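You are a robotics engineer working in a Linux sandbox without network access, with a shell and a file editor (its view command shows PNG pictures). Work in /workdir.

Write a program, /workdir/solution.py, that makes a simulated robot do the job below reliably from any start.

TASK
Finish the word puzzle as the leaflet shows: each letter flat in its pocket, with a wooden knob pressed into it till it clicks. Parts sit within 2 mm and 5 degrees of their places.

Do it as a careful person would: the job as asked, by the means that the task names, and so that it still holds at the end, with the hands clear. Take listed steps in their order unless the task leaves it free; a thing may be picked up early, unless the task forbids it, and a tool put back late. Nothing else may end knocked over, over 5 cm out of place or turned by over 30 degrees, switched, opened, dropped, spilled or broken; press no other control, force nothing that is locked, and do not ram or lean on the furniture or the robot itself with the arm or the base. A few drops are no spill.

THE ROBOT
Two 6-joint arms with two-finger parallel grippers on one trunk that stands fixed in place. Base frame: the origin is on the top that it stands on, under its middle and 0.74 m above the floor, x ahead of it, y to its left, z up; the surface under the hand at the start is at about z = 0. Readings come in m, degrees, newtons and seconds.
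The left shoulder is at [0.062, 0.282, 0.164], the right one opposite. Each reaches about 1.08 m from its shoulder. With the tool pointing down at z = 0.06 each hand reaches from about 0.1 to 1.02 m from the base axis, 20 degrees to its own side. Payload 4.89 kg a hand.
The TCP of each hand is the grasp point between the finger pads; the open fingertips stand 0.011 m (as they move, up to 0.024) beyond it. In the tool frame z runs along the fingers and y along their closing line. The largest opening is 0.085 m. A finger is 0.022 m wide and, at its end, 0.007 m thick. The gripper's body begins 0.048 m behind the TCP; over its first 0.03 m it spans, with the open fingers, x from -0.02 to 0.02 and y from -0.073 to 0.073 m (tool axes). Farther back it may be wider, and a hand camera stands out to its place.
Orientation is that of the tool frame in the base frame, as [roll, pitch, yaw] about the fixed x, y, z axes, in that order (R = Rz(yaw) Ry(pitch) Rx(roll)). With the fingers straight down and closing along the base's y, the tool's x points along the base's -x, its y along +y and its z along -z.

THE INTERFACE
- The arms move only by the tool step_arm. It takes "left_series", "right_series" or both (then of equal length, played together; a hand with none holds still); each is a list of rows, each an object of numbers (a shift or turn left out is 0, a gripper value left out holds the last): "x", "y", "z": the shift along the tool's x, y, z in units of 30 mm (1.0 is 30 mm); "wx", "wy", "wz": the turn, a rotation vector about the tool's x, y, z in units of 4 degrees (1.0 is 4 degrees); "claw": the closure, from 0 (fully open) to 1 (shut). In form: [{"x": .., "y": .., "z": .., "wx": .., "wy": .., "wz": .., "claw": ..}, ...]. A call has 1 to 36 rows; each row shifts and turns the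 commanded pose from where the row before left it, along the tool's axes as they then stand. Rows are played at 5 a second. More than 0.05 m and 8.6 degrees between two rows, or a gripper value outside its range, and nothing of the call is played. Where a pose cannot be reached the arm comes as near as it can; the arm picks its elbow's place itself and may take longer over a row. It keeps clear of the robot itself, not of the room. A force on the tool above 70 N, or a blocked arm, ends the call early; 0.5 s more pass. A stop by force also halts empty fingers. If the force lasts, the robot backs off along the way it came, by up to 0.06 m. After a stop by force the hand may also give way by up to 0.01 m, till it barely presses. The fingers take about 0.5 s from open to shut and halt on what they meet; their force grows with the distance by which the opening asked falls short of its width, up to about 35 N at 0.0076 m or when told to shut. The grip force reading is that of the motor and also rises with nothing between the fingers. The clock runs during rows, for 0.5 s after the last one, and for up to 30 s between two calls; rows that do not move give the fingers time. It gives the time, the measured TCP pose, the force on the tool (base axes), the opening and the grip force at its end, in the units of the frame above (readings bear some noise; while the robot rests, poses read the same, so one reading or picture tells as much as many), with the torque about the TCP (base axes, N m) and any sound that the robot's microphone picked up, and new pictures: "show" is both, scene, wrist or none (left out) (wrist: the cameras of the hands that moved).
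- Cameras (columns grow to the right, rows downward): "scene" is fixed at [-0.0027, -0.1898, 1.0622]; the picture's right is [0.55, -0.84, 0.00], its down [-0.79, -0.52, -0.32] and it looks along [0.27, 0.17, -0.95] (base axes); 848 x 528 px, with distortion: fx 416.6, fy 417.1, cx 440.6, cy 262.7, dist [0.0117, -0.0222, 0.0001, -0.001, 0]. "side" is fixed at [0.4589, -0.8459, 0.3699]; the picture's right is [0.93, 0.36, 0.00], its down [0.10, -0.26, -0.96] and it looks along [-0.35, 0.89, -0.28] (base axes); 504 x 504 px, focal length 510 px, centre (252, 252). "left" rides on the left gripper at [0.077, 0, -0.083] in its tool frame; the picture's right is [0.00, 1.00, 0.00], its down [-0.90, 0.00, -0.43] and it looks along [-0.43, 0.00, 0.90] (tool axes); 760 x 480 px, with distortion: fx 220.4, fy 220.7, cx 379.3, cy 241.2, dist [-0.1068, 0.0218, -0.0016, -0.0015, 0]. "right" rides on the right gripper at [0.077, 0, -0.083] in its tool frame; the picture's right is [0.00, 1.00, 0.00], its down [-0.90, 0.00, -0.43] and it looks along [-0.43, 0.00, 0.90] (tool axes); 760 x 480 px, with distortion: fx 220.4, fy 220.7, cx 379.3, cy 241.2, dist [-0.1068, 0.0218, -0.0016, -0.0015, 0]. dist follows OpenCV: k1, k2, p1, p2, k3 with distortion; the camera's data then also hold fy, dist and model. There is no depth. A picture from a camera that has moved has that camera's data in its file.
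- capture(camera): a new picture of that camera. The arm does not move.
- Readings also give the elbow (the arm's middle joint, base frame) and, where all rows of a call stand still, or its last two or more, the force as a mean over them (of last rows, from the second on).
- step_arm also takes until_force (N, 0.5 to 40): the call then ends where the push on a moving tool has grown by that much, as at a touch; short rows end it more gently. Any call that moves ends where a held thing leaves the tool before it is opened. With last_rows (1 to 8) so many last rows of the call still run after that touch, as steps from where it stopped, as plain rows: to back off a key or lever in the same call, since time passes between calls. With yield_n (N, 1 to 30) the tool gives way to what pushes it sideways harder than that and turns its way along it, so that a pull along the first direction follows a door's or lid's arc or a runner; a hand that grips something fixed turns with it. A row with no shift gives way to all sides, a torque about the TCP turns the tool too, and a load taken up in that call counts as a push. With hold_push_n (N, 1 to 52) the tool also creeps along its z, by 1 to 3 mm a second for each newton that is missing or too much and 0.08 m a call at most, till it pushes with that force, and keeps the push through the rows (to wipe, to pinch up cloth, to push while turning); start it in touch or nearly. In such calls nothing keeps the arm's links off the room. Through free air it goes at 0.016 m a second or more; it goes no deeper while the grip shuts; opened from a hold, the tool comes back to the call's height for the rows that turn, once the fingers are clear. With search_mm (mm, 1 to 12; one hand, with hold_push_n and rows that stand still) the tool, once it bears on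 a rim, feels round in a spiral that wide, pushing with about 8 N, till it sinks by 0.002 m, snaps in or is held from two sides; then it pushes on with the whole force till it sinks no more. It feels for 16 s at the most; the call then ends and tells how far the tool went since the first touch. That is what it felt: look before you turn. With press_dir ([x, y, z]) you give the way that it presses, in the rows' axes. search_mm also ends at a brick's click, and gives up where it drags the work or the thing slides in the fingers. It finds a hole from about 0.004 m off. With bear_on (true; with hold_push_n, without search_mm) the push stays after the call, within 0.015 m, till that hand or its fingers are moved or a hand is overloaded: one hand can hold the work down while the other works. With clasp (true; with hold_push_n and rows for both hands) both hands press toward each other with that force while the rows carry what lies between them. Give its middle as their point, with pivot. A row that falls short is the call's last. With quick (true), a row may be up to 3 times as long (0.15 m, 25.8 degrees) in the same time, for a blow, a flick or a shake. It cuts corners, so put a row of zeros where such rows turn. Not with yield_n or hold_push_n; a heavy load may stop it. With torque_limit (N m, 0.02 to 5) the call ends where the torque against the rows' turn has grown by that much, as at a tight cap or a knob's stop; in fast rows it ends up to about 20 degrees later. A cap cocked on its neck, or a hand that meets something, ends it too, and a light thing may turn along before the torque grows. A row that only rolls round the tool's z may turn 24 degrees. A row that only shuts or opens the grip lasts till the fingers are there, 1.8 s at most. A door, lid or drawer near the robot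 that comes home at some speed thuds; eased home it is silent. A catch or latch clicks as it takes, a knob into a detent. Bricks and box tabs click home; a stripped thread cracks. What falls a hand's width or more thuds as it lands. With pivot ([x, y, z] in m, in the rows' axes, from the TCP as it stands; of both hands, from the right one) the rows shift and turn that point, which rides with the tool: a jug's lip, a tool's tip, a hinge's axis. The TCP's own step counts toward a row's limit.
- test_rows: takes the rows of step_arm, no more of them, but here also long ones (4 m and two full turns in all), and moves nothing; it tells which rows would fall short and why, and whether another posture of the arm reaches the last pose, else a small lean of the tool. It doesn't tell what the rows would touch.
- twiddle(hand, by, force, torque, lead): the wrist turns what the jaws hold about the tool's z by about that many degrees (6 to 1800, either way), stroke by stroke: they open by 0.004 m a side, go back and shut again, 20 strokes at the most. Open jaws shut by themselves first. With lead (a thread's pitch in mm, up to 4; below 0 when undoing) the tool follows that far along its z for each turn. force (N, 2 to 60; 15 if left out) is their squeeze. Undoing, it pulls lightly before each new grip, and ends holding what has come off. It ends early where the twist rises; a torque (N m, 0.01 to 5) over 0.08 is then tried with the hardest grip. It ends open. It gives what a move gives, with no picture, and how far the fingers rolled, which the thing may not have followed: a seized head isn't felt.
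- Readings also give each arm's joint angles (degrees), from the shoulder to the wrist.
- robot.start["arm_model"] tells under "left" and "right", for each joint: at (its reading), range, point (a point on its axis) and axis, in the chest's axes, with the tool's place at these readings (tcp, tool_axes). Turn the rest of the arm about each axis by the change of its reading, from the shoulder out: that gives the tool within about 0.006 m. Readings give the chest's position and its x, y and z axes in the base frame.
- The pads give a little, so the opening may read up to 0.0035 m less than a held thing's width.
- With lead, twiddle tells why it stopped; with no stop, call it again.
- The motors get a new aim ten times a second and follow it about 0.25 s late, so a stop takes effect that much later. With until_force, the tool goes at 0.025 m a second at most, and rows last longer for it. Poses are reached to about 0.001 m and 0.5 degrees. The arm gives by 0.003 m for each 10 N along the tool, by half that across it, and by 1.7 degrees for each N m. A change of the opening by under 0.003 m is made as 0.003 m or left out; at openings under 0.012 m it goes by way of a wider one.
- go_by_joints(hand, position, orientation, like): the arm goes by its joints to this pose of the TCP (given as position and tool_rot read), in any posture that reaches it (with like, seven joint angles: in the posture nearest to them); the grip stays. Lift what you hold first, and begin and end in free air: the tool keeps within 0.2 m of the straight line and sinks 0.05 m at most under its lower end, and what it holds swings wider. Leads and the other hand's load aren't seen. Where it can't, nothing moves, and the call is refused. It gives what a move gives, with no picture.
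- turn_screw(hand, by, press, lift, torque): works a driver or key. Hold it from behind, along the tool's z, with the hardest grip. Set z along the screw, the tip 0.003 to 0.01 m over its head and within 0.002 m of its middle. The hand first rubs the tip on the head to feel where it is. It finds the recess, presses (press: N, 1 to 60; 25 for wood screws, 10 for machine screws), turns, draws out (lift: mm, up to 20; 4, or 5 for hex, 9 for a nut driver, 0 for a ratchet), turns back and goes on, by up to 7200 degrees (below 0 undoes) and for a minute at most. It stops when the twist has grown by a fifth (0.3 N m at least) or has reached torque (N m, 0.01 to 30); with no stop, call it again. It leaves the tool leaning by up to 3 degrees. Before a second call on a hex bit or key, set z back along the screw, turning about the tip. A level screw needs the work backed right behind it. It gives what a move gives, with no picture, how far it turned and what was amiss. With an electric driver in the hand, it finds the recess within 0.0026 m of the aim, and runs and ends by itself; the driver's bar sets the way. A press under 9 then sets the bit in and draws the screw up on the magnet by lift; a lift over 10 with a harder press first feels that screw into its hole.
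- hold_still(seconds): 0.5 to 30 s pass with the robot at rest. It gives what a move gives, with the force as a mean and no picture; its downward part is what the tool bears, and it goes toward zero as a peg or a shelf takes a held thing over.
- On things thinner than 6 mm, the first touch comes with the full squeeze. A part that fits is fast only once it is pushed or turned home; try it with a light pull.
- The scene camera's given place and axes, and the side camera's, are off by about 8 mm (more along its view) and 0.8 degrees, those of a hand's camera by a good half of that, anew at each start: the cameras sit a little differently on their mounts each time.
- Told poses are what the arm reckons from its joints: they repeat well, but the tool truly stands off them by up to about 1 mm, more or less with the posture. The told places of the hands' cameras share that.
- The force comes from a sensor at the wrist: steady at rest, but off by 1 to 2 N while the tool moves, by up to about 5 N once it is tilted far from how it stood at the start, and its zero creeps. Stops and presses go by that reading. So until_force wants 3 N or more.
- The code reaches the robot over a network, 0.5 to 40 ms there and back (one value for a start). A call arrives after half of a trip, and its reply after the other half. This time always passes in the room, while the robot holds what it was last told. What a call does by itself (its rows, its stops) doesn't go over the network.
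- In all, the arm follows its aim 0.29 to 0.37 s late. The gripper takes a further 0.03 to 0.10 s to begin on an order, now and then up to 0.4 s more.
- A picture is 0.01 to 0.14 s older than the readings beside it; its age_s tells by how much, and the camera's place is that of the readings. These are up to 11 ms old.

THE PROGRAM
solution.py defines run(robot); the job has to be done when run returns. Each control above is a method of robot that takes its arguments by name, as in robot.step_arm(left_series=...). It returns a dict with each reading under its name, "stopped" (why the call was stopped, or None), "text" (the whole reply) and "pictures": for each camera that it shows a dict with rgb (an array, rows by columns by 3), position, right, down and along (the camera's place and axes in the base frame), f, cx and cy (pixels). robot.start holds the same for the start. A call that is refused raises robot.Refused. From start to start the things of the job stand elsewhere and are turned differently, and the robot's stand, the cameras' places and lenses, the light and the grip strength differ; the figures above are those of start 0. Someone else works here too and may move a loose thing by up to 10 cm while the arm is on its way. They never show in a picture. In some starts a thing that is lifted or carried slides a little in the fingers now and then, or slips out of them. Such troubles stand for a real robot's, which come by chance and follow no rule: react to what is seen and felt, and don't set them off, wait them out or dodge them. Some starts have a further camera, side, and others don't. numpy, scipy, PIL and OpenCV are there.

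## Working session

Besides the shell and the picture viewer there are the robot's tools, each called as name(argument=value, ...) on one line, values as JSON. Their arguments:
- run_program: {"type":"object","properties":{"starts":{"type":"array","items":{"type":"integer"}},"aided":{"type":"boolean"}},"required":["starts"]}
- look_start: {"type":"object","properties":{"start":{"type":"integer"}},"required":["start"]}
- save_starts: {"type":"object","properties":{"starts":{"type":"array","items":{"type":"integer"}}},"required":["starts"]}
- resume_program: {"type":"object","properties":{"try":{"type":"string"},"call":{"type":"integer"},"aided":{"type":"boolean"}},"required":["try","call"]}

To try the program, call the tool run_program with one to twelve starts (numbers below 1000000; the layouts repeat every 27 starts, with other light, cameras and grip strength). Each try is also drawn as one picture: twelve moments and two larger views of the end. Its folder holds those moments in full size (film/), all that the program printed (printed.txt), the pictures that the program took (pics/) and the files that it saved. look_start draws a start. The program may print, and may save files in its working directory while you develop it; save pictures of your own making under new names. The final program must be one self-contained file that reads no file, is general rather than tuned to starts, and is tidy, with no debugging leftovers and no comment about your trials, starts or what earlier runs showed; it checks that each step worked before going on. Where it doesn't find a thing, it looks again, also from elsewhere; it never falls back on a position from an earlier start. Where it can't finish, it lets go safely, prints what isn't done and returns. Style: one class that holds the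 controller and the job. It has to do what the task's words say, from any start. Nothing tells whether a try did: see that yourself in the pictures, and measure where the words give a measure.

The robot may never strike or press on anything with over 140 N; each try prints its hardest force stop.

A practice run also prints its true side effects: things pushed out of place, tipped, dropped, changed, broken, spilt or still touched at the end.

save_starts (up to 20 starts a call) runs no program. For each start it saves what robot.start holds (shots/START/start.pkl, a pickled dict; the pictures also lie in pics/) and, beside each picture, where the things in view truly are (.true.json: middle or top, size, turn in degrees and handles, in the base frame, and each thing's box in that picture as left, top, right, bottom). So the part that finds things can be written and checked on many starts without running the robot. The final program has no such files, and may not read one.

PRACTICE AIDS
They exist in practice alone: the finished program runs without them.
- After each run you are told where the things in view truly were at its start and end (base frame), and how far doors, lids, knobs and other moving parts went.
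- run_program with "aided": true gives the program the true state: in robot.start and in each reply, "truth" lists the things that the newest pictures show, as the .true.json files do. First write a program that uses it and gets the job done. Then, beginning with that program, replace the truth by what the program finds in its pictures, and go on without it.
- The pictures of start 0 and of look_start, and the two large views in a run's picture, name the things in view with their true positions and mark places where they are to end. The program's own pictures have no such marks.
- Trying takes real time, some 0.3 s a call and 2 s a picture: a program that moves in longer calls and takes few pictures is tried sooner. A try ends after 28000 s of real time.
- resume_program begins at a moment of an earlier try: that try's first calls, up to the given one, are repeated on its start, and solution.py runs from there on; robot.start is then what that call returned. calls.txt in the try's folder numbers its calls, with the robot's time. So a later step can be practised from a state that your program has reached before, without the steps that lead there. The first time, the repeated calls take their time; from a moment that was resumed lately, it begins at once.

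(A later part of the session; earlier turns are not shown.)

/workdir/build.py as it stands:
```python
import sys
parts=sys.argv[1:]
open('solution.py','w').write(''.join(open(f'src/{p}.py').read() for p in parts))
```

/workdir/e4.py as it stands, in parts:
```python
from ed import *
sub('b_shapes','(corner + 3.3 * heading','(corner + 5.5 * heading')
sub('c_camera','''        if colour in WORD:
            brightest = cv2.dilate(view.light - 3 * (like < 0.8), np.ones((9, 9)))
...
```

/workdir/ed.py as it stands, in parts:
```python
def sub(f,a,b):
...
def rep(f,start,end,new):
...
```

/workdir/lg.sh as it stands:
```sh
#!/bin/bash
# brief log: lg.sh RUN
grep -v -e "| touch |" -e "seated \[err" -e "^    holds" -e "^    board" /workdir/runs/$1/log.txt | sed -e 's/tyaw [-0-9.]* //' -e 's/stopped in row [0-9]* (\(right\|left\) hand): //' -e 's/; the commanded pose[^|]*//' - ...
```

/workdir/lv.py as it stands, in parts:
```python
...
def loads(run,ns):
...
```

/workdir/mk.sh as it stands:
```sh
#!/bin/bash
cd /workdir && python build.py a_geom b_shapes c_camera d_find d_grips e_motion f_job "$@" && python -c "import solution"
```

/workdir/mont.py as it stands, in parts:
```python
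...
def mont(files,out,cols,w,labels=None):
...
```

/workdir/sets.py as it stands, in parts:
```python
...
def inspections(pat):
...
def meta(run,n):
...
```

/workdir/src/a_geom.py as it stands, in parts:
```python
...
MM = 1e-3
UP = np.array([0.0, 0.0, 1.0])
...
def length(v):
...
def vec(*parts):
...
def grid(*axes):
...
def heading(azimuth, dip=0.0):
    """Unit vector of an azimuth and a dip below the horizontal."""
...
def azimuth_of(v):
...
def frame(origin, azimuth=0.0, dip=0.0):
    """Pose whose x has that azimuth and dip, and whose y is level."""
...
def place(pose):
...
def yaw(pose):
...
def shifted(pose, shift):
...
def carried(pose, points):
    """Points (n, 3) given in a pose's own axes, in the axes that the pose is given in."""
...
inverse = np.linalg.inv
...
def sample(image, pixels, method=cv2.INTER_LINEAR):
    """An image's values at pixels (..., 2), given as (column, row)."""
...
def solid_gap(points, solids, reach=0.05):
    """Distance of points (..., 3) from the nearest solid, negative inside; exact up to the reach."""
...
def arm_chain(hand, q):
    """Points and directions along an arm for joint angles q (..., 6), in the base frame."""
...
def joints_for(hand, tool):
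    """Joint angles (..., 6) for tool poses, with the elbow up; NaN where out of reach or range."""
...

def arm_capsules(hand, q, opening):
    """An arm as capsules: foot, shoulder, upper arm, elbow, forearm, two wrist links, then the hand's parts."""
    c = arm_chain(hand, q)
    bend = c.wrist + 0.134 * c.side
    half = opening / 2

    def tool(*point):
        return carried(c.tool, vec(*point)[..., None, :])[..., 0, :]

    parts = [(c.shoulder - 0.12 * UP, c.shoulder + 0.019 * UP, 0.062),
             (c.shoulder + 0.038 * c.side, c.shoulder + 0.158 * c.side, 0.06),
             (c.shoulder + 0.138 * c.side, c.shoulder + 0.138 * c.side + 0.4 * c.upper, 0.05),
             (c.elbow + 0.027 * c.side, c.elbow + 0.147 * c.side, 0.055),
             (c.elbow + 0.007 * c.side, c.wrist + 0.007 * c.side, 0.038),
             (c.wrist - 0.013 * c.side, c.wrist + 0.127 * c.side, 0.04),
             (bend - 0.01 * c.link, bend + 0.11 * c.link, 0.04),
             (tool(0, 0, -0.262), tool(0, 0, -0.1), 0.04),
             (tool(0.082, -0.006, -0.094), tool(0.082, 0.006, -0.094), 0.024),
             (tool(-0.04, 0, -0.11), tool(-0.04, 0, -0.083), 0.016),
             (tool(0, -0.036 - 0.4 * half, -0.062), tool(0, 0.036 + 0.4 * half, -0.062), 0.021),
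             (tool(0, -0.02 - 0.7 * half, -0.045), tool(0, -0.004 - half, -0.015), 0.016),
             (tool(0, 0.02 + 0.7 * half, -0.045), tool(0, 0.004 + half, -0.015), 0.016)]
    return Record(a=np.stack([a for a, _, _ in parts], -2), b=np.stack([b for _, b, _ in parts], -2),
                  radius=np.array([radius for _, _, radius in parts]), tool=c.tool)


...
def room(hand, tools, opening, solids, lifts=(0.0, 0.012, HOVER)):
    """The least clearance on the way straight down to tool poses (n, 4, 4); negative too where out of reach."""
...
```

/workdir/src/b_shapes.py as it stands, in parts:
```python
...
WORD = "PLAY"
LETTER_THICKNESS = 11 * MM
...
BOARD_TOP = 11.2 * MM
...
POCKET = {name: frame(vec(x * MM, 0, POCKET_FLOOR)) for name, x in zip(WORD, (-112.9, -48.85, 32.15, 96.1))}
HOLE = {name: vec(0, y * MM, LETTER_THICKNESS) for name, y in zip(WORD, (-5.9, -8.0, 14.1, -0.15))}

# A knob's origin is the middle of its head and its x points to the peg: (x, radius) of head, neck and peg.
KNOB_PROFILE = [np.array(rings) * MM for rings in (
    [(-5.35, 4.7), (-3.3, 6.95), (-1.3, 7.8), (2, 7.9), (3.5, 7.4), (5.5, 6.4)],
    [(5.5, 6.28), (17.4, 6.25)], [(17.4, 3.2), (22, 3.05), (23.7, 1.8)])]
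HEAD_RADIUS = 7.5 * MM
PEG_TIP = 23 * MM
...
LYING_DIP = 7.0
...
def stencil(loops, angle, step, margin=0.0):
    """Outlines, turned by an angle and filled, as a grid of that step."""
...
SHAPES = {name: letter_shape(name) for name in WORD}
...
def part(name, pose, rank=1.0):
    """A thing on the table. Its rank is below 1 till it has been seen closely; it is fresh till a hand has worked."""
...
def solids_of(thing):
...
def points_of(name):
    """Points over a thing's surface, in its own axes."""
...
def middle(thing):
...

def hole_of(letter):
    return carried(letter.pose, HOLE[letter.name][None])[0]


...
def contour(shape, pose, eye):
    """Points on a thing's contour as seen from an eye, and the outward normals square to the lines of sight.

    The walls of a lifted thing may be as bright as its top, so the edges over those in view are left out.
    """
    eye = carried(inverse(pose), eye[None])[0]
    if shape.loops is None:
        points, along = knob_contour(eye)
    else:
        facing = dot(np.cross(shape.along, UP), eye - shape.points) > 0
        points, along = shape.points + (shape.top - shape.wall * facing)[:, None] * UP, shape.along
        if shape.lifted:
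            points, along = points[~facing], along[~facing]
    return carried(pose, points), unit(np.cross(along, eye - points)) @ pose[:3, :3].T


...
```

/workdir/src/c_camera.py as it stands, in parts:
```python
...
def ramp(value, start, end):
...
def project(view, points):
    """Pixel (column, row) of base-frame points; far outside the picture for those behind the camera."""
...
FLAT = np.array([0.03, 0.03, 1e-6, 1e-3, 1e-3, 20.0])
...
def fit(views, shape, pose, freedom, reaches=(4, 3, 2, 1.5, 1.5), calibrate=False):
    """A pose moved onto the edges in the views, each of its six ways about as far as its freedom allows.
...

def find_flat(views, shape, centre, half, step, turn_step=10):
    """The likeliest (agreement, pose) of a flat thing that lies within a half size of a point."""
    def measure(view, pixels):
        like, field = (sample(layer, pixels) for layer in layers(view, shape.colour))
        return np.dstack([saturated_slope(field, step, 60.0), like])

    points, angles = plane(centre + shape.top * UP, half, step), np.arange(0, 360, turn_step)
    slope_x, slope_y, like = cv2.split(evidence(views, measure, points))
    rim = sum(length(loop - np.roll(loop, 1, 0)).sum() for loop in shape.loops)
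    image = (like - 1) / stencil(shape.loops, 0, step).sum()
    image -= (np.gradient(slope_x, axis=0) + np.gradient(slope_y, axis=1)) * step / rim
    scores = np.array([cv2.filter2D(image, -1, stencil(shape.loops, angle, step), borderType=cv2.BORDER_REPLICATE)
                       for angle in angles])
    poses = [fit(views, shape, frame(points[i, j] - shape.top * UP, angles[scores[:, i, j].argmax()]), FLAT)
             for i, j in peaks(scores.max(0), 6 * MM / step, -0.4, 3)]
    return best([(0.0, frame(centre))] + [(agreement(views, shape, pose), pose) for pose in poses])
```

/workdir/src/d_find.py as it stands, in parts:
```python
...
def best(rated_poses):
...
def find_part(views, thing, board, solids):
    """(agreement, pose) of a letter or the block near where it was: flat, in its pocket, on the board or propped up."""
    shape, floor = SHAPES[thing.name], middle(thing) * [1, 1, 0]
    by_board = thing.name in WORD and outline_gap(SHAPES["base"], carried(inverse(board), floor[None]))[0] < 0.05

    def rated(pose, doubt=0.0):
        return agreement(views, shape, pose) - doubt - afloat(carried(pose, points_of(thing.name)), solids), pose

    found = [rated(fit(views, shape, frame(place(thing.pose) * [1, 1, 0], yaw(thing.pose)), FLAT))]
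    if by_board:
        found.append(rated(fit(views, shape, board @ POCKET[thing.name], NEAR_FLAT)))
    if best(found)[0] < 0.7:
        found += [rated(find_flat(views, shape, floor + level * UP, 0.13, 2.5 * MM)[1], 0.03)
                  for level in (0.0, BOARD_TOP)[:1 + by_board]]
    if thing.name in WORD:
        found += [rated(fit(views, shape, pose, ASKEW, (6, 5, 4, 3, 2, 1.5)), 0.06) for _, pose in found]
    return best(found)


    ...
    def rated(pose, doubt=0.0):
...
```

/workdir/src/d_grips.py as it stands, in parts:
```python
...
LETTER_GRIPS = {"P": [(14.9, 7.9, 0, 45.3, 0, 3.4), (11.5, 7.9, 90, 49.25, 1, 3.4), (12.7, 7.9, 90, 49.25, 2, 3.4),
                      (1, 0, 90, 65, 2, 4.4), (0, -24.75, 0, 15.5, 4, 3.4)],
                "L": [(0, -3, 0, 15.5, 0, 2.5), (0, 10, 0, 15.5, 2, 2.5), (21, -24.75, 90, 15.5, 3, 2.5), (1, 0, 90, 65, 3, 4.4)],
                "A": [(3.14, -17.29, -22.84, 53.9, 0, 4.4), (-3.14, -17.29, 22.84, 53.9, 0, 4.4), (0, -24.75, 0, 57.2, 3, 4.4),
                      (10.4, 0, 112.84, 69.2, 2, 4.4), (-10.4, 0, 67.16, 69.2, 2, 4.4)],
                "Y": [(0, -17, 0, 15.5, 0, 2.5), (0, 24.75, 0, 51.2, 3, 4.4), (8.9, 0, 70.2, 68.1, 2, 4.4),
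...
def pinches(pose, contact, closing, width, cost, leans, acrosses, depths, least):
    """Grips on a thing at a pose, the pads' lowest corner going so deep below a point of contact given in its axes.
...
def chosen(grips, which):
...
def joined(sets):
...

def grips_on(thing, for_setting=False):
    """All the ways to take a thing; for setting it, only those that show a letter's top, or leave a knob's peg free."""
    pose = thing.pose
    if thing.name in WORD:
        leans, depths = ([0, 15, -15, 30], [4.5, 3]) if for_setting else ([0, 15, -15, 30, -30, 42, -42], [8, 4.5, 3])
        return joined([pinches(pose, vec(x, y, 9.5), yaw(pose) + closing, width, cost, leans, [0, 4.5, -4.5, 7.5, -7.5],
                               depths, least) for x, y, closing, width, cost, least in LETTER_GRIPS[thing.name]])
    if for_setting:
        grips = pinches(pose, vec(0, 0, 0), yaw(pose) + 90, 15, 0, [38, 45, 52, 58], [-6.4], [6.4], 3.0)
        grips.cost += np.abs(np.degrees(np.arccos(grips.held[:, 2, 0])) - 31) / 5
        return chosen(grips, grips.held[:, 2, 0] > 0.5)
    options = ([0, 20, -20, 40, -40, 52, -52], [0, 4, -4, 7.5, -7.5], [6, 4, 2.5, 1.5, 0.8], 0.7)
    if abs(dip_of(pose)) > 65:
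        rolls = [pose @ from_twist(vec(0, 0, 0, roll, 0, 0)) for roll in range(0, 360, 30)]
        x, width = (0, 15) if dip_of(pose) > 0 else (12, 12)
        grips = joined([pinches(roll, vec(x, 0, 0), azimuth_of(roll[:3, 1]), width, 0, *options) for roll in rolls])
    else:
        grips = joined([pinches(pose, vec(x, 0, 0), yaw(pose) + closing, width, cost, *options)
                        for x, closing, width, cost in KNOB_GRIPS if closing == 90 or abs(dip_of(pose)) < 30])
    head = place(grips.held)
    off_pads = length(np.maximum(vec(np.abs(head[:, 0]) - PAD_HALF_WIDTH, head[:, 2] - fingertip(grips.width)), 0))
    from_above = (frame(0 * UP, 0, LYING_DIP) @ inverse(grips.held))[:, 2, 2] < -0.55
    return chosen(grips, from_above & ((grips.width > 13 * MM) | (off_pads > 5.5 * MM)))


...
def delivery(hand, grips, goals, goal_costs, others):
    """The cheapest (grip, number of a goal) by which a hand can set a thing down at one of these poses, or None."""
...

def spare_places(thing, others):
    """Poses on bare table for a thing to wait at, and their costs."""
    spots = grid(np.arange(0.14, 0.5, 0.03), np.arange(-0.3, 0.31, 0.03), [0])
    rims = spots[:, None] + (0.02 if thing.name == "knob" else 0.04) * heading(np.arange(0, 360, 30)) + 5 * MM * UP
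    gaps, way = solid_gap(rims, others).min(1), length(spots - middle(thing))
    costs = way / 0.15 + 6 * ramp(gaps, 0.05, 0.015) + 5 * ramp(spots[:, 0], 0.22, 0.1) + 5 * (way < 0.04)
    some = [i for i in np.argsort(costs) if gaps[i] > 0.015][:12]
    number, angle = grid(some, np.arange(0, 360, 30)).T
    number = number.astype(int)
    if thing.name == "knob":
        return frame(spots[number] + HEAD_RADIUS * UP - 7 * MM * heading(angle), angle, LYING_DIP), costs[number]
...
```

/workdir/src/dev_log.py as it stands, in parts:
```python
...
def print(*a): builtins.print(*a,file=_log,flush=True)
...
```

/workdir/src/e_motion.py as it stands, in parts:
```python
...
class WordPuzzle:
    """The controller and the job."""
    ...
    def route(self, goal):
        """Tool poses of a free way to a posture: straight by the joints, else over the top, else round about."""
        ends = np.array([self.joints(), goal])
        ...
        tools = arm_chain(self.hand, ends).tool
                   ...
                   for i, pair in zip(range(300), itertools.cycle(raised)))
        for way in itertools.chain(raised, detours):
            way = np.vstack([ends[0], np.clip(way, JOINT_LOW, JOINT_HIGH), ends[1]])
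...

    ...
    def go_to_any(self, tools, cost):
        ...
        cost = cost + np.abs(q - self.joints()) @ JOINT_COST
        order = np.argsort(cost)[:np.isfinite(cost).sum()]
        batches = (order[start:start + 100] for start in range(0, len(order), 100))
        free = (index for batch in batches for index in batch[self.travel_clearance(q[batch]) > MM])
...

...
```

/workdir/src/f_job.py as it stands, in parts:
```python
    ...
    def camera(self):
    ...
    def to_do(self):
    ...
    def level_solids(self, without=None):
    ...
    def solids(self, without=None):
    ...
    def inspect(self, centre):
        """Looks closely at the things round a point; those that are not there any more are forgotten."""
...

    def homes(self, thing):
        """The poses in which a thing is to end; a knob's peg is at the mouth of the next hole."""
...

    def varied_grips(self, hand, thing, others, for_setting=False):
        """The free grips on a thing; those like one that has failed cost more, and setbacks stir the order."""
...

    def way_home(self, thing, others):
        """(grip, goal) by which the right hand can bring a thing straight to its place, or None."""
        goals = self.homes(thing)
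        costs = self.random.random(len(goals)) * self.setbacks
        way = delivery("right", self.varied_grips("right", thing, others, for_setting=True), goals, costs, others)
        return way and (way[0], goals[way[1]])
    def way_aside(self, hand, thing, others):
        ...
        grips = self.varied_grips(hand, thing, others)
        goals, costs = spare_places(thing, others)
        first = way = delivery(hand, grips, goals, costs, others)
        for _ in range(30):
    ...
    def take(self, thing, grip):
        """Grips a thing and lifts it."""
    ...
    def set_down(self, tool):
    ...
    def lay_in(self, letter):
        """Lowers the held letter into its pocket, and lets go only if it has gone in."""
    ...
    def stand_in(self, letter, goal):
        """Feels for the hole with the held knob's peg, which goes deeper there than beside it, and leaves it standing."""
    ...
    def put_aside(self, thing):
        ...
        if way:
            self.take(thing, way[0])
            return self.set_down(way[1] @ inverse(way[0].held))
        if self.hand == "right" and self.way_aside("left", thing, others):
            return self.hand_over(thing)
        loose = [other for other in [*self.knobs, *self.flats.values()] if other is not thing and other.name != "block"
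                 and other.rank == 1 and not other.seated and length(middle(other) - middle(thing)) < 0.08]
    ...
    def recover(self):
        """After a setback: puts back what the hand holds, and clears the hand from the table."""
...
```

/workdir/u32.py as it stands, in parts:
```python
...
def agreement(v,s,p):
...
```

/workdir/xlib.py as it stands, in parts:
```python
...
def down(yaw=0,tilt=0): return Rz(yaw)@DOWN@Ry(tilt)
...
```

```bash
cd /workdir && cat ed.py && python - <<'E'
from ed import *
sub('b_shapes','''HOLE = {name: vec(0, y * MM, LETTER_THICKNESS) for name, y in zip(WORD, (-5.9, -8.0, 14.1, -0.15))}
''','''HOLE = {name: vec(0, y * MM, LETTER_THICKNESS) for name, y in zip(WORD, (-5.9, -8.0, 14.1, -0.15))}
# A letter that has fallen may lie face down. From this slant it tips over on to its back.
FACE_UP, FACE_DOWN = np.eye(4), frame(LETTER_THICKNESS * UP, 0, 180)
SIDES = {"P": [FACE_UP, FACE_DOWN], "L": [FACE_UP, FACE_DOWN], "A": [FACE_UP], "Y": [FACE_UP], "block": [FACE_UP]}
TIPPING_DIP = 65.0
''')
sub('b_shapes','''def hole_of(letter):''','''def face_down(thing):
    return thing.name in WORD and thing.pose[2, 2] < 0


def hole_of(letter):''')
sub('b_shapes','''        points, along = shape.points + (shape.top - shape.wall * facing)[:, None] * UP, shape.along
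''','''        points = shape.points + (shape.top * (eye[2] > 0) - shape.wall * facing)[:, None] * UP
        along = shape.along * np.sign(eye[2])
''')
sub('c_camera','''def find_flat(views, shape, centre, half, step, turn_step=10):
    """The likeliest (agreement, pose) of a flat thing that lies within a half size of a point."""''','''def find_flat(views, shape, centre, half, step, turn_step=10, side=FACE_UP):
    """The likeliest (agreement, pose) of a flat thing that lies within a half size of a point, with that side up."""''')
sub('c_camera','''    rim = sum(length(loop - np.roll(loop, 1, 0)).sum() for loop in shape.loops)
    image = (like - 1) / stencil(shape.loops, 0, step).sum()
''','''    loops = [carried(side, loop) for loop in shape.loops]
    rim = sum(length(loop - np.roll(loop, 1, 0)).sum() for loop in loops)
    image = (like - 1) / stencil(loops, 0, step).sum()
''')
sub('c_camera','''    scores = np.array([cv2.filter2D(image, -1, stencil(shape.loops, angle, step), borderType=cv2.BORDER_REPLICATE)
                       for angle in angles])
    poses = [fit(views, shape, frame(points[i, j] - shape.top * UP, angles[scores[:, i, j].argmax()]), FLAT)
''','''    scores = np.array([cv2.filter2D(image, -1, stencil(loops, angle, step), borderType=cv2.BORDER_REPLICATE) for angle in angles])
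    poses = [fit(views, shape, frame(points[i, j] - shape.top * UP, angles[scores[:, i, j].argmax()]) @ side, FLAT)
''')
sub('d_find','''    """(agreement, pose) of a letter or the block near where it was: flat, in its pocket, on the board or propped up."""''','''    """(agreement, pose) of a flat part near where it was: on the table or the board, in its pocket, propped up or face down."""''')
sub('d_find','''    if best(found)[0] < 0.7:
        found += [rated(find_flat(views, shape, floor + level * UP, 0.13, 2.5 * MM)[1], 0.03)
                  for level in (0.0, BOARD_TOP)[:1 + by_board]]
''','''    if best(found)[0] < 0.8:
        found += [rated(find_flat(views, shape, floor + level * UP, 0.13, 2.5 * MM, side=side)[1], 0.03)
                  for level in (0.0, BOARD_TOP)[:1 + by_board] for side in SIDES[thing.name]]
''')
rep('d_grips','''def grips_on(thing, for_setting=False):''','''    if for_setting:
        grips = pinches(pose, vec(0, 0, 0)''','''def grips_on(thing, for_setting=False):
    """All the ways to take a thing; for setting it, those that show a letter's top, turn it over, or leave a peg free."""
    pose = thing.pose
    if thing.name in WORD:
        leans, depths, level = [0, 15, -15, 30, -30, 42, -42], [8, 4.5, 3], 1.5 if face_down(thing) else 9.5
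        if for_setting:
            leans, depths = ([-42, 42, 50, 58], [8]) if face_down(thing) else ([0, 15, -15, 30], [4.5, 3])
        return joined([pinches(pose, vec(x, y, level), azimuth_of(pose[:3, :3] @ heading(closing)), width, cost, leans,
                               [0, 4.5, -4.5, 7.5, -7.5], depths, least)
                       for x, y, closing, width, cost, least in LETTER_GRIPS[thing.name]])
''')
E
grep -n "def grips_on" -A14 src/d_grips.py
```

```text
def sub(f,a,b):
    f='/workdir/src/'+f+'.py'; s=open(f).read(); assert s.count(a)==1,(f,s.count(a),a); open(f,'w').write(s.replace(a,b))
def rep(f,start,end,new):
    f='/workdir/src/'+f+'.py'; s=open(f).read(); assert s.count(start)==1,(f,s.count(start),start); a=s.index(start); b=s.index(end,a+len(start)) if end else len(s); open(f,'w').write(s[:a]+new+s[b:])
44:def grips_on(thing, for_setting=False):
45-    """All the ways to take a thing; for setting it, those that show a letter's top, turn it over, or leave a peg free."""
46-    pose = thing.pose
47-    if thing.name in WORD:
48-        leans, depths, level = [0, 15, -15, 30, -30, 42, -42], [8, 4.5, 3], 1.5 if face_down(thing) else 9.5
49-        if for_setting:
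50-            leans, depths = ([-42, 42, 50, 58], [8]) if face_down(thing) else ([0, 15, -15, 30], [4.5, 3])
51-        return joined([pinches(pose, vec(x, y, level), azimuth_of(pose[:3, :3] @ heading(closing)), width, cost, leans,
52-                               [0, 4.5, -4.5, 7.5, -7.5], depths, least)
53-                       for x, y, closing, width, cost, least in LETTER_GRIPS[thing.name]])
54-    if for_setting:
55-        grips = pinches(pose, vec(0, 0, 0), yaw(pose) + 90, 15, 0, [38, 45, 52, 58], [-6.4], [6.4], 3.0)
56-        grips.cost += np.abs(np.degrees(np.arccos(grips.held[:, 2, 0])) - 31) / 5
57-        return chosen(grips, grips.held[:, 2, 0] > 0.5)
58-    options = ([0, 20, -20, 40, -40, 52, -52], [0, 4, -4, 7.5, -7.5], [6, 4, 2.5, 1.5, 0.8], 0.7)
```

```bash
cd /workdir && python - <<'E'
from ed import *
sub('d_grips','''    order = np.argsort(cost)[:np.isfinite(cost).sum()]
    for start in range(0, min(len(order), 6000), 300):''','''    cost[tools[:, 2, 2] > -0.25] = np.nan
    order = np.argsort(cost)[:np.isfinite(cost).sum()]
    for start in range(0, min(len(order), 6000), 300):''')
rep('d_grips','''def spare_places(thing, others):''',None,'''def spare_places(thing, others, dip, turns=(0,)):
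    """Poses, with their costs, in which a thing touches bare table, tilted by a dip toward one of its sides."""
    spots = grid(np.arange(0.14, 0.5, 0.03), np.arange(-0.3, 0.31, 0.03), [0])
    rims = spots[:, None] + (0.02 if thing.name == "knob" else 0.04) * heading(np.arange(0, 360, 30)) + 5 * MM * UP
    gaps, way = solid_gap(rims, others).min(1), length(spots - middle(thing))
    costs = way / 0.15 + 6 * ramp(gaps, 0.05, 0.015) + 5 * ramp(spots[:, 0], 0.22, 0.1) + 5 * (way < 0.04)
    number, angle, turn = grid([i for i in np.argsort(costs) if gaps[i] > 0.015][:12], np.arange(0, 360, 30), turns).T
    number, points = number.astype(int), points_of(thing.name)
    poses = frame(spots[number], angle, dip) @ frame(0 * UP, turn) @ frame(-points.mean(0))
    return shifted(poses, -carried(poses, points)[..., 2:].min(1) * UP), costs[number]
''')
rep('f_job','''    def homes(self, thing):''','''    def varied_grips''','''    def homes(self, thing, others):
        """The poses, with their costs, in which a thing is to be let go.

        A knob's peg is at the mouth of the next hole; a letter that lies face down is about to tip over on bare table.
        """
        if face_down(thing):
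            return spare_places(thing, others, TIPPING_DIP, (0, 90, 180, 270))
        if thing.name in WORD:
            return (self.camera.board @ POCKET[thing.name])[None], np.zeros(1)
        letter = self.flats.get(self.to_do[0])
        pose = letter.pose if letter and letter.seated else self.camera.board @ POCKET[self.to_do[0]]
        return frame(hole_of(part(self.to_do[0], pose)) + PEG_TIP * UP, np.arange(0, 360, 15), 90), np.zeros(24)

''')
sub('f_job','''        goals = self.homes(thing)
        costs = self.random.random(len(goals)) * self.setbacks
''','''        goals, costs = self.homes(thing, others)
        costs += self.random.random(len(goals)) * self.setbacks
''')
sub('f_job','''        goals, costs = spare_places(thing, others)
''','''        goals, costs = spare_places(thing, others, LYING_DIP if thing.name == "knob" else 180 * face_down(thing))
''')
sub('f_job','''        self.take(thing, way[0])
        return self.lay_in(letter) if thing is letter else self.stand_in(letter, way[1])
''','''        self.take(thing, way[0])
        if face_down(thing):
            return self.set_down(way[1] @ inverse(way[0].held))
        return self.lay_in(letter) if thing is letter else self.stand_in(letter, way[1])
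''')
sub('a_geom','''def arm_capsules(hand, q, opening):''','''def even_way(hand, ends):
    """Postures from one to another, along which the tool rises or sinks evenly."""
    q = np.linspace(*ends, 7)
    tools = arm_chain(hand, q).tool
    heights = place(tools)[:, 2:]
    even = joints_for(hand, shifted(tools, (np.linspace(heights[0], heights[-1], 7) - heights) * UP))
    return np.where(np.isnan(even), q, even)


def arm_capsules(hand, q, opening):''')
sub('e_motion','''        for way in itertools.chain(raised, detours):''','''        for way in itertools.chain((even_way(self.hand, pair) for pair in raised), detours):''')
sub('e_motion','''"""Tool poses of a free way to a posture: straight by the joints, else over the top, else round about."""''','''"""Tool poses of a free way to a posture: as low as it can be, else round about."""''')
E
./mk.sh dev_log; cat u30.py; cat sets.py
```

```text
from sets import *
# replan at a logged moment: u30.py RUN n name
run,n,name=sys.argv[1],int(sys.argv[2]),sys.argv[3]
d=meta(run,n)
c=WordPuzzle.__new__(WordPuzzle)
for k in ('cameras','flats','knobs','fixed','furniture','hand'): setattr(c,k,d[k])
c.setbacks=0; c.failed_grips=[]; c.random=np.random.default_rng(0)
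th=c.flats[name] if name in WORD else min(c.knobs,key=lambda k:length(middle(k)[:2]-np.array(eval(name))*1e-3))
o=c.solids(th)
def show(w):
    if not w: return None
    g=w[0]; con=carried(inverse(g.tool),middle(th)[None])[0]
    return f"az{yaw(g.tool):.0f} lean{-dip_of(g.tool):.0f} w{g.width*1e3:.1f} open{g.opening*1e3:.1f} cost{g.cost:.1f} low z {carried(g.tool,finger_points(g.width))[:,2].min()*1e3:.1f} tcp {place(inverse(th.pose)@g.tool)*1e3}"
print('home',show(c.way_home(th,o)))
for h in MIRROR: print(h,show(c.way_aside(h,th,o)), th.name=='knob' and (drag(h,th,o) or [0,0])[1])
from lv import *
import re,glob
COL=dict(P='red l',L='yellow l',A='green l',Y='blue l')
def true_letter(truth,name):
    T=[t for t in truth or [] if COL[name] in t['name']]
    if T: t=T[0]; return frame(np.array(t['centre']),t['yaw'])@frame(vec(-dict(P=.0149,L=.01385).get(name,0),0,-.0055)),t
    return None,None
def inspections(pat):
    for f in sorted(glob.glob(f'runs/{pat}/log.txt')):
        run=f.split('/')[1]
        for m in re.finditer(r'inspect \[([^\]]*)\] v(\d+)-(\d+)',open(f).read()):
            yield run,np.array(m[1].split(),float)*MM,list(range(int(m[2]),int(m[3])+1))
def meta(run,n):
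    return pickle.load(open(f'/workdir/runs/{run}/v_{n:03d}.pkl','rb'))
```

```bash
cd /workdir && cat > u40.py <<'E'
from sets import *
from multiprocessing import Pool
# face-down regression: all inspections
def one(a):
    run,c,ns=a
    if not ns: return []
    try: V=loads(run,ns)
    except Exception as e: return []
    d=V[0].d; out=[]
    w=WordPuzzle.__new__(WordPuzzle)
    for k in ('cameras','flats','knobs','fixed','furniture','hand'): setattr(w,k,d[k])
    for name in 'PL':
        f=d['flats'].get(name)
        if f is None or name in d['fixed'] or length((middle(f)-c)[:2])>0.11: continue
        SIDES[name]=[FACE_UP]; a=find_part(V,f,w.camera.board,w.level_solids(f))
        SIDES[name]=[FACE_UP,FACE_DOWN]; b=find_part(V,f,w.camera.board,w.level_solids(f))
        fl=middle(f)*[1,1,0]
        dn=find_flat(V,SHAPES[name],fl,0.13,2.5*MM,side=FACE_DOWN)[0]
        out.append((run,ns[0],name,length((middle(f)-c)[:2]),a[0],b[0],b[1][2,2],dn))
    return out
if __name__=='__main__':
    with Pool(8) as p: R=sum(p.map(one,list(inspections(sys.argv[1]))),[])
    pickle.dump(R,open('u40.pkl','wb'))
    print(len(R))
    near=[r for r in R if r[3]<.04 and r[6]>0]
    print('face-up score pct',np.percentile([r[4] for r in near],[1,5,25,50]),'down',np.percentile([r[7] for r in near],[50,90,99,100]))
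    for r in R:
        if r[6]<0 or (r[4]>.45 and r[7]>r[4]-.1): print(r[0],r[1],r[2],np.array(r[3:]))
E
nproc; time python u40.py '02[235]_*'
```

```text
2
273
face-up score pct [0.68 0.79 0.85 0.98] down [0.5  0.69 0.7  0.7 ]
025_start125 15 P [ 0.04  0.38  0.42 -1.    0.51]
025_start125 30 P [ 0.    0.64  0.93 -0.94  0.73]
025_start125 34 P [ 0.    0.6   0.89 -0.94  0.71]
025_start125 38 P [ 0.    0.64  0.94 -0.94  0.66]
025_start125 42 P [ 0.    0.64  0.94 -0.94  0.73]
025_start125 46 P [ 0.    0.64  0.94 -0.96  0.77]
025_start125 50 P [ 0.    0.7   0.96 -1.    0.99]
025_start125 54 P [ 0.    0.69  0.96 -1.    0.99]
025_start125 58 P [ 0.    0.69  0.96 -1.    0.99]
025_start125 62 P [ 0.    0.7   0.96 -1.    0.99]
025_start125 66 P [ 0.    0.66  0.96 -1.    0.99]
025_start125 70 P [ 0.    0.69  0.93 -1.    0.96]
025_start125 74 P [ 0.    0.69  0.95 -1.    0.98]
025_start125 78 P [ 0.    0.7   0.96 -1.    0.99]
025_start125 82 P [ 0.    0.66  0.95 -1.    0.98]
025_start125 86 P [ 0.    0.62  0.9  -1.    0.93]
025_start125 90 P [ 0.    0.69  0.96 -1.    0.99]
025_start125 94 P [ 0.    0.64  0.88 -1.    0.91]
real	1m8.184s
user	2m9.313s
sys	0m1.:00s
```

```bash
cd /workdir && python u30.py 025_start125 53 P; python xp.py 025_start125 30
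```

```text
home az-17 lean0 w65.0 open77.0 cost2.4 low z 5.0 tcp [ 1.   -0.   22.77]
right az-17 lean15 w65.0 open77.0 cost2.6 low z 1.5 tcp [-2.22 -0.   21.51] False
left az-17 lean0 w65.0 open77.0 cost2.0 low z 1.5 tcp [ 1.   -0.   19.27] False
resume at call 85
```

resume_program(try="025_start125", call=85)

```text
start 125: the program ran to its end; ended at 789 s after 417 calls; force stops 0; side effects: none; picture: runs/026_start125/film.png
truly, at the start (base frame, m): red letter middle [0.18, -0.14, 0.006], turned 111.0 degrees; yellow letter middle [0.475, 0.264, 0.006], turned -147.0 degrees; green letter middle [0.262, 0.4, 0.006], turned 179.0 degrees; blue letter middle [0.385, -0.179, 0.006], turned 119.0 degrees; wooden knob middle [0.361, -0.042, 0.006], turned 135.0 degrees; wooden knob middle [0.303, 0.075, 0.018], turned -155.0 degrees; wooden knob middle [0.38, 0.4, 0.007], turned -29.0 degrees; wooden knob middle [0.303, -0.044, 0.007], turned -125.0 degrees; white supply box middle [0.35, 0.61, 0.028], turned -87.0 degrees; brown supply box middle [0.62, 0.63, 0.05], turned -85.0 degrees; leaflet middle [0.627, -0.009, 0.133], turned -95.0 degrees; knob block middle [0.385, 0.11, 0.009], turned -90.0 degrees; puzzle board middle [0.265, 0.11, 0.006], turned -90.0 degrees
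truly, at the end (base frame, m): red letter middle [0.265, 0.209, 0.011], turned -89.0 degrees; yellow letter middle [0.265, 0.146, 0.011], turned -90.0 degrees; green letter middle [0.266, 0.079, 0.011], turned -89.0 degrees; blue letter middle [0.265, 0.015, 0.011], turned -89.0 degrees; wooden knob middle [0.257, 0.16, 0.024], turned -14.0 degrees; wooden knob middle [0.258, 0.224, 0.024], turned -103.0 degrees; wooden knob middle [0.265, 0.015, 0.024], turned -15.0 degrees; wooden knob middle [0.28, 0.08, 0.024], turned -15.0 degrees; puzzle board middle [0.265, 0.111, 0.006], turned -90.0 degrees; knob block middle [0.385, 0.11, 0.009], turned -90.0 degrees; leaflet middle [0.627, -0.009, 0.133], turned -95.0 degrees
done PLAY t 788.5 pics 115
```

```bash
cd /workdir && ./lg.sh 026_start125 | head -40
```

```text
inspect [193.1 47.9 5.5] v31-33 t151.0
 P(183.2,59.8,12.4 y-4.8 d-21.0 r-0.5) 
take right P(183.2,59.8,12.4 y-4.8 d-21.0 r-0.5) az175 lean50 w65.0 open77.0 cost6.8 v34
 <come 0.99> lower short -0.3 take
 lower short 9.7 set_down
inspect [ 230. -209.5 24.4] v35-37 t186.9
 P(238.9,-202.2,-0.0 y85.1 d0.0 r-0.0) 
take right P(238.9,-202.2,-0.0 y85.1 d0.0 r-0.0) az175 lean0 w45.3 open57.3 cost0.4 v38
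 <come 0.90> lower short 0.5 take
 send | the held thing left the tool| [275.6 209.4 81.6] w33.3 [-0.5 0.9 0.4]
 travel failed [ 59.5 30.5 91.2 122. 89.8 -120.3]
Setback at the P: the arm did not get where it was going.
inspect [270.3 214.5 40. ] v39-41 t215.2
 P(275.9,209.8,11.2 y-97.0 d0.0 r0.0) 
take right P(275.9,209.8,11.2 y-97.0 d0.0 r0.0) az173 lean0 w45.3 open57.3 cost0.4 v42
 <come 0.91> lower short 0.4 take
 <look 0.99> <look 0.99> in hand v43 w45.2 [-1.1 0.2 -0. -0.3 -0.1 1.6] P(266.3,224.3,55.4 y-88.4 d-0.1 r-0.4) 
 lower short 2.3 lay_in
inspect [268.2 213.9 10.8] v44-46 t254.7
 P(265.6,223.2,5.0 y-90.7 d-0.0 r0.0) seated 
inspect [ 288.9 -120.2 10.3] v47-49 t261.7
 P(265.6,223.2,5.0 y-90.7 d-0.0 r0.0) seated 
 knob(291.0,-119.2,8.3 y-149.1 d6.5) 
take right knob(291.0,-119.2,8.3 y-149.1 d6.5) az-149 lean52 w15.0 open27.0 cost3.2 v50
 <come 1.00> lower short 0.0 take
 <look 0.85> <look 0.93> in hand v51 w14.5 [ 0.8 -0.1 -0.4 0. 5.6 1.1] knob(260.8,223.9,87.2 y47.3 d84.3) 
 lower short 6.8 stand_in
 lower short 4.1 stand_in
 send hold_push_n=8 | | [252.7 210.4 55.5] w14.5 [-0.7 -0.9 6.5]
inspect [268. 213.4 10.5] v52-54 t311.0
 P(265.2,223.3,5.0 y-90.2 d-0.0 r0.0) seated 
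 knob(261.1,225.9,38.4 y-126.0 d86.0) 
press P
 lower short 7.5 press
 send hold_push_n=8 | | [259.2 224.1 66.9] w0.0 [0.1 0. 7.4]
 send hold_push_n=14 | | [260.5 223.2 65.5] w0.0 [-0.4 -0.5 13.2]
 send hold_push_n=19 | | [259. 224. 64.7] w0.0 [-0. -1.1 18.8]
 send hold_push_n=24 | | snap [259.5 222.8 61.1] w0.0 [ 0.2 -0.1 22.7]
 ASTRAY [ 0.8 0.8 10.1 -0.4 0.4 0. ] [ 61.2 33. 90.5 123.5 89.8 -13.7]
 lower short 2.2 press
```

```bash
cd /workdir && cat > src/dev_flip.py <<'E'
class Flip(Dev):
    def survey(self):
        super().survey()
        for name in FLIP:
            for _ in range(3):
                try:
                    self.inspect(middle(self.flats[name])); th=self.flats[name]; o=self.solids(th); pose=th.pose
                    g=joined([pinches(pose, vec(x, y, 9.5), yaw(pose)+closing, width, cost, [-42,42,50,58],[0, 4.5, -4.5, 7.5, -7.5], [8], least) for x, y, closing, width, cost, least in LETTER_GRIPS[name] if closing in (0,90)])
                    g=chosen(g,(room('right',g.tool,g.width,o,[0.0])>0)&(room('right',g.tool,g.opening,o+solids_of(th))>0))
                    goals,costs=spare_places(th,o,115,(0,90,180,270)); w=len(g.cost) and delivery('right',g,goals,costs,o)
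                    if not w: print('NO FLIP',name); break
                    self.take(th,w[0]); self.set_down(goals[w[1]]@inverse(w[0].held)); self.inspect(middle(th)); print('FLIPPED',name); break
                except RuntimeError as e: print('flip setback',e); self.recover()
        self.setbacks=0
FLIP='PLAY'
Dev=Flip
E
./mk.sh dev_log dev_flip
```

```text
(no output)
```

run_program(starts=[3,5,9,10], aided=true)

```text
start 3: the program ran to its end; ended at 953 s after 597 calls; force stops 0; side effects: none; picture: runs/027_start3/film.png
truly, at the start (base frame, m): red letter middle [0.257, -0.151, 0.006], turned -160.0 degrees; yellow letter middle [0.08, 0.091, 0.006], turned 55.0 degrees; green letter middle [0.277, 0.281, 0.006], turned 115.0 degrees; blue letter middle [0.363, -0.173, 0.006], turned 82.0 degrees; wooden knob middle [0.405, 0.19, 0.006], turned 147.0 degrees; wooden knob middle [0.166, -0.187, 0.006], turned -50.0 degrees; wooden knob middle [0.408, 0.036, 0.006], turned 40.0 degrees; wooden knob middle [0.331, 0.214, 0.006], turned -31.0 degrees; leaflet middle [0.585, 0.008, 0.133], turned -98.0 degrees; brown supply box middle [0.57, 0.58, 0.05], turned -85.0 degrees; white supply box middle [0.3, 0.56, 0.028], turned -87.0 degrees; knob block middle [0.375, 0.063, 0.009], turned -85.0 degrees; white supply box middle [0.56, -0.47, 0.05], turned -92.0 degrees
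truly, at the end (base frame, m): red letter middle [0.215, 0.159, 0.011], turned -91.0 degrees; yellow letter middle [0.216, 0.095, 0.011], turned -91.0 degrees; green letter middle [0.216, 0.029, 0.011], turned 90.0 degrees; blue letter middle [0.216, -0.035, 0.011], turned -91.0 degrees; wooden knob middle [0.231, 0.029, 0.024], turned 59.0 degrees; wooden knob middle [0.21, 0.173, 0.024], turned -77.0 degrees; wooden knob middle [0.216, -0.035, 0.024], turned -89.0 degrees; wooden knob middle [0.208, 0.109, 0.024], turned 17.0 degrees; puzzle board middle [0.216, 0.061, 0.006], turned -90.0 degrees; knob block middle [0.375, 0.063, 0.009], turned -85.0 degrees; leaflet middle [0.585, 0.008, 0.133], turned -98.0 degrees
done PLAY t 952.8 pics 131 cpu 57

start 5: the program ran to its end; ended at 839 s after 550 calls; force stops 0; side effects: none; picture: runs/027_start5/film.png
truly, at the start (base frame, m): red letter middle [0.146, -0.111, 0.006], turned -101.0 degrees; yellow letter middle [0.381, 0.225, 0.006], turned -93.0 degrees; green letter middle [0.284, 0.407, 0.006], turned 63.0 degrees; blue letter middle [0.292, -0.069, 0.006], turned -128.0 degrees; wooden knob middle [0.039, 0.257, 0.006], turned 169.0 degrees; wooden knob middle [0.112, 0.314, 0.006], turned -146.0 degrees; wooden knob middle [0.199, 0.128, 0.018], turned -20.0 degrees; wooden knob middle [0.048, 0.122, 0.006], turned -170.0 degrees; brown supply box middle [0.52, 0.63, 0.05], turned -85.0 degrees; leaflet middle [0.553, 0.093, 0.133], turned -92.0 degrees; knob block middle [0.285, 0.11, 0.009], turned -90.0 degrees; white supply box middle [0.25, 0.61, 0.028], turned -87.0 degrees; puzzle board middle [0.165, 0.11, 0.006], turned -90.0 degrees
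truly, at the end (base frame, m): red letter middle [0.164, 0.209, 0.011], turned -89.0 degrees; yellow letter middle [0.165, 0.146, 0.011], turned -89.0 degrees; green letter middle [0.165, 0.078, 0.011], turned -89.0 degrees; blue letter middle [0.165, 0.014, 0.011], turned 90.0 degrees; wooden knob middle [0.156, 0.026, 0.021], turned -169.0 degrees; wooden knob middle [0.179, 0.079, 0.024], turned 120.0 degrees; wooden knob middle [0.158, 0.224, 0.024], turned -15.0 degrees; wooden knob middle [0.156, 0.16, 0.024], turned -31.0 degrees; puzzle board middle [0.165, 0.111, 0.006], turned -90.0 degrees; knob block middle [0.285, 0.11, 0.009], turned -90.0 degrees; leaflet middle [0.553, 0.093, 0.133], turned -92.0 degrees
done PLAY t 839.3 pics 122 cpu 56

start 9: the program ran to its end; ended at 712 s after 444 calls; force stops 0; side effects: none; picture: runs/027_start9/film.png
truly, at the start (base frame, m): red letter middle [0.091, -0.169, 0.006], turned -148.0 degrees; yellow letter middle [0.164, 0.304, 0.006], turned -176.0 degrees; green letter middle [0.385, 0.241, 0.006], turned 102.0 degrees; blue letter middle [0.426, -0.157, 0.006], turned -46.0 degrees; wooden knob middle [0.167, 0.101, 0.018], turned 101.0 degrees; wooden knob middle [0.317, -0.248, 0.006], turned -81.0 degrees; wooden knob middle [0.326, -0.184, 0.006], turned 78.0 degrees; wooden knob middle [0.344, -0.27, 0.006], turned -78.0 degrees; leaflet middle [0.555, 0.128, 0.133], turned -89.0 degrees; white supply box middle [0.56, -0.47, 0.05], turned -92.0 degrees; brown supply box middle [0.57, 0.58, 0.05], turned -85.0 degrees; brown supply box middle [0.31, -0.44, 0.028], turned -94.0 degrees; knob block middle [0.335, 0.06, 0.009], turned -90.0 degrees; white supply box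 middle [0.3, 0.56, 0.028], turned -87.0 degrees
truly, at the end (base frame, m): red letter middle [0.216, 0.158, 0.011], turned -91.0 degrees; yellow letter middle [0.215, 0.096, 0.011], turned -90.0 degrees; green letter middle [0.215, 0.028, 0.011], turned -90.0 degrees; blue letter middle [0.216, -0.036, 0.011], turned -90.0 degrees; wooden knob middle [0.21, 0.173, 0.024], turned 118.0 degrees; wooden knob middle [0.229, 0.028, 0.024], turned -149.0 degrees; wooden knob middle [0.207, 0.11, 0.024], turned -75.0 degrees; wooden knob middle [0.216, -0.036, 0.024], turned 15.0 degrees; puzzle board middle [0.215, 0.06, 0.006], turned -90.0 degrees; knob block middle [0.335, 0.06, 0.009], turned -90.0 degrees; leaflet middle [0.555, 0.128, 0.133], turned -89.0 degrees
done PLAY t 712.3 pics 106 cpu 57

start 10: the program ran to its end; ended at 810 s after 532 calls; force stops 0; side effects: none; picture: runs/027_start10/film.png
truly, at the start (base frame, m): red letter middle [0.118, 0.076, 0.006], turned -68.0 degrees; yellow letter middle [0.287, 0.556, 0.006], turned -98.0 degrees; green letter middle [0.479, 0.334, 0.006], turned 79.0 degrees; blue letter middle [0.44, 0.001, 0.006], turned 174.0 degrees; wooden knob middle [0.316, 0.035, 0.006], turned -129.0 degrees; wooden knob middle [0.424, 0.17, 0.006], turned 77.0 degrees; wooden knob middle [0.172, 0.412, 0.006], turned 144.0 degrees; wooden knob middle [0.385, 0.446, 0.006], turned 171.0 degrees; white supply box middle [0.35, 0.71, 0.028], turned -87.0 degrees; brown supply box middle [0.62, 0.73, 0.05], turned -85.0 degrees; knob block middle [0.385, 0.21, 0.009], turned -90.0 degrees; leaflet middle [0.662, 0.285, 0.133], turned -89.0 degrees; puzzle board middle [0.265, 0.21, 0.006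], turned -90.0 degrees; brown supply box middle [0.36, -0.29, 0.028], turned -94.0 degrees; white supply box middle [0.61, -0.32, 0.05], turned -92.0 degrees
truly, at the end (base frame, m): red letter middle [0.266, 0.308, 0.011], turned -90.0 degrees; yellow letter middle [0.265, 0.246, 0.011], turned -90.0 degrees; green letter middle [0.266, 0.178, 0.011], turned -91.0 degrees; blue letter middle [0.267, 0.114, 0.011], turned 90.0 degrees; wooden knob middle [0.28, 0.178, 0.024], turned 135.0 degrees; wooden knob middle [0.257, 0.26, 0.024], turned 163.0 degrees; wooden knob middle [0.26, 0.323, 0.024], turned -43.0 degrees; wooden knob middle [0.266, 0.114, 0.024], turned 91.0 degrees; puzzle board middle [0.266, 0.21, 0.006], turned -90.0 degrees; knob block middle [0.385, 0.21, 0.009], turned -90.0 degrees; leaflet middle [0.662, 0.285, 0.133], turned -89.0 degrees
done PLAY t 809.7 pics 122 cpu 55
```

```bash
cd /workdir && grep -h -i "flip\|PRESSED" runs/027_start{3,5,9,10}/log.txt | tr '\n' ';'; echo; ./lg.sh 027_start5 200 | tail -42
```

```text
FLIPPED P;FLIPPED L;FLIPPED A;flip setback the arm did not get where it was going;flip setback the arm did not get where it was going;flip setback the arm did not get where it was going;PRESSED P True 481.7;PRESSED L True 632.2;PRESSED A False 798.7;PRESSED Y True 945.7;FLIPPED P;FLIPPED L;NO FLIP A;FLIPPED Y;PRESSED P True 373.1;PRESSED L True 550.4;PRESSED A True 699.6;PRESSED Y False 833.0;NO FLIP P;FLIPPED L;NO FLIP A;NO FLIP Y;PRESSED P True 289.5;PRESSED L True 446.1;PRESSED A True 592.4;PRESSED Y True 705.5;FLIPPED P;NO FLIP L;NO FLIP A;FLIPPED Y;PRESSED P True 331.9;PRESSED L True 542.8;PRESSED A True 664.9;PRESSED Y False 803.4;
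 lower short 6.1 stand_in
 lower short 2.4 stand_in
 send hold_push_n=8 | | [176.1 91.8 51.8] w14.4 [-0.1 -1. 6.4]
inspect [160.3 76.9 10.5] v100-102 t678.4
 knob(179.9,76.2,36.8 y34.3 d88.6) [err [ 1.1 -1.7 0.8] tilt 2]
press A
 lower short 4.7 press
 send hold_push_n=8 | | [179.5 77. 63.7] w0.0 [-0.3 -0.4 7.6]
 send hold_push_n=14 | | snap [179.7 77.3 61.7] w0.0 [ 0.5 -2.2 13.2]
 lower short 2.4 press
PRESSED A True 699.6
inspect [350.9 -70.3 5.5] v103-105 t705.2
 Y(350.9,-65.1,-0.0 y178.9 d-0.0 r-0.0) [err [-0.1 -1.1 -0.5] tilt 180]
take right Y(350.9,-65.1,-0.0 y178.9 d-0.0 r-0.0) az-91 lean0 w15.5 open27.5 cost0.4 v106
 <come 0.99> lower short 0.3 take
 <look 0.89> <look 0.96> in hand v107 w15.6 [ 0.8 0.6 -0. -1.1 -0. -0.2] Y(165.9,11.9,55.3 y-90.3 d-0.0 r-1.1) [err [ 1. -1.1 -0.2] tilt 180]
 lower short 2.9 lay_in
inspect [170.7 13.3 11.3] v108-110 t736.1
inspect [289.8 299.8 6.4] v111-113 t743.8
 knob(290.4,292.0,7.8 y90.3 d6.7) [err [ 0.3 -1.1 0.7] tilt 83]
take right knob(290.4,292.0,7.8 y90.3 d6.7) az90 lean52 w15.0 open27.0 cost3.2 v114
 <come 1.00> lower short -0.3 take
 <look 1.00> <look 0.96> in hand v115 w14.4 [ 0.3 0.1 -0. 0. 0.2 0.5] knob(163.8,13.0,88.8 y-163.3 d89.4) [err [-0.2 -0. 0.8] tilt 1]
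 lower short 6.5 stand_in
 lower short 0.7 stand_in
 send hold_push_n=8 | | [164. 28.5 48.1] w14.4 [-0.1 -0. 6.3]
inspect [169.3 13.1 10.5] v116-118 t786.9
 knob(164.3,12.3,33.0 y173.6 d88.4) [err [ 0. -0.7 0. ] tilt 0]
press Y
 lower short 2.5 press
 send hold_push_n=8 | | [164. 12.6 61.6] w0.0 [-0.9 -1.4 8.2]
 send hold_push_n=14 | | [164.5 13. 61.5] w0.0 [-3.2 -2.4 14.5]
 send hold_push_n=19 | | [164.7 13.1 61.5] w0.0 [-2.1 -3.2 18.6]
 send hold_push_n=24 | | [164.9 13.3 61.4] w0.0 [-2.2 -1.9 23.4]
 send hold_push_n=28 | | [164.8 13.4 61.4] w0.0 [-0.6 -0.4 27.6]
 send hold_push_n=35 | | [164.9 13.4 61.2] w0.0 [-1.5 0. 34.4]
 send hold_push_n=42 | | [164.5 13.5 61.1] w0.0 [ 0.8 -0.3 41.9]
 send hold_push_n=50 | | [164.5 13.3 61. ] w0.0 [-0.3 0.2 50. ]
 ASTRAY [ 0.2 -3.5 18.1 0.9 0.1 0. ] [ 58.9 6.6 129.5 136.5 90. 89.2]
 lower short 2.1 press
PRESSED Y False 833.0
 <look 0.99> <look 0.99> <look 0.99> <look 0.92>
```

```bash
cd /workdir; for s in 3 5 10; do ./lg.sh 027_start$s 120 | grep -B6 "FLIPPED [AY]" | grep -A1 "^inspect\|^take" | grep -v "^--" | grep -v come; done
```

```text
take right A(279.2,281.2,0.0 y115.0 d0.0 r-0.0) az25 lean-42 w57.2 open69.2 cost5.2 v28
inspect [200.3 299.9 36.4] v29-31 t182.6
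 A(217.4,299.1,-0.0 y88.7 d-0.0 r-0.0) [err [ 2.4 0.1 -0.5] tilt 180]
take right Y(291.6,-70.7,-0.0 y-128.2 d0.0 r-0.0) az142 lean-42 w15.5 open27.5 cost2.2 v31
inspect [349.5 -90.1 27.1] v32-34 t186.8
 Y(351.0,-65.2,-0.0 y178.8 d0.0 r-0.0) [err [-0. -1.2 -0.5] tilt 180]
take right Y(438.8,0.4,-0.0 y174.3 d0.0 r-0.0) az84 lean-42 w15.5 open27.5 cost2.2 v27
inspect [409.9 -89.8 28.6] v28-30 t152.5
 Y(408.6,-65.9,-0.0 y-179.1 d0.0 r-0.0) [err [-1.4 0.1 -0.5] tilt 180]
```

```bash
cd /workdir && cat > u41.py <<'E'
from sets import *
def ortho(v,pose,c,half=0.012,step=0.00008):
    g=np.arange(-half,half,step); P=carried(pose,(c+vec(g[None,:],-g[:,None],0)).reshape(-1,3)).reshape(len(g),len(g),3)
    return sample(v.d['pic']['rgb'][...,::-1].copy(),project(v,P),cv2.INTER_CUBIC)
ims=[];labs=[]
for run,name,ns in [('027_start3','A',[25,26,27]),('027_start3','A',[29,30,31]),('027_start5','Y',[28,29,30]),('027_start5','Y',[32,33,34]),('027_start10','Y',[24,25,26]),('027_start10','Y',[28,29,30])]:
    V=loads(run,ns); d=meta(run,ns[-1]+1); pose=d['flats'][name].pose
    pose=fit(V,SHAPES[name],pose,FLAT); print(run,name,agreement(V,SHAPES[name],pose))
    for v,n in zip(V,ns): ims.append(ortho(v,pose,HOLE[name])); labs.append(f'{run[4:]} {n}')
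mont(ims,'v/a.png',6,230,labs)
E
python u41.py
```

```text
027_start3 A 0.9848416484397808
027_start3 A 0.9932661835322676
027_start5 Y 0.9902136508480933
027_start5 Y 0.994169480137082
027_start10 Y 0.9952038063011797
027_start10 Y 0.9944817928020022
```

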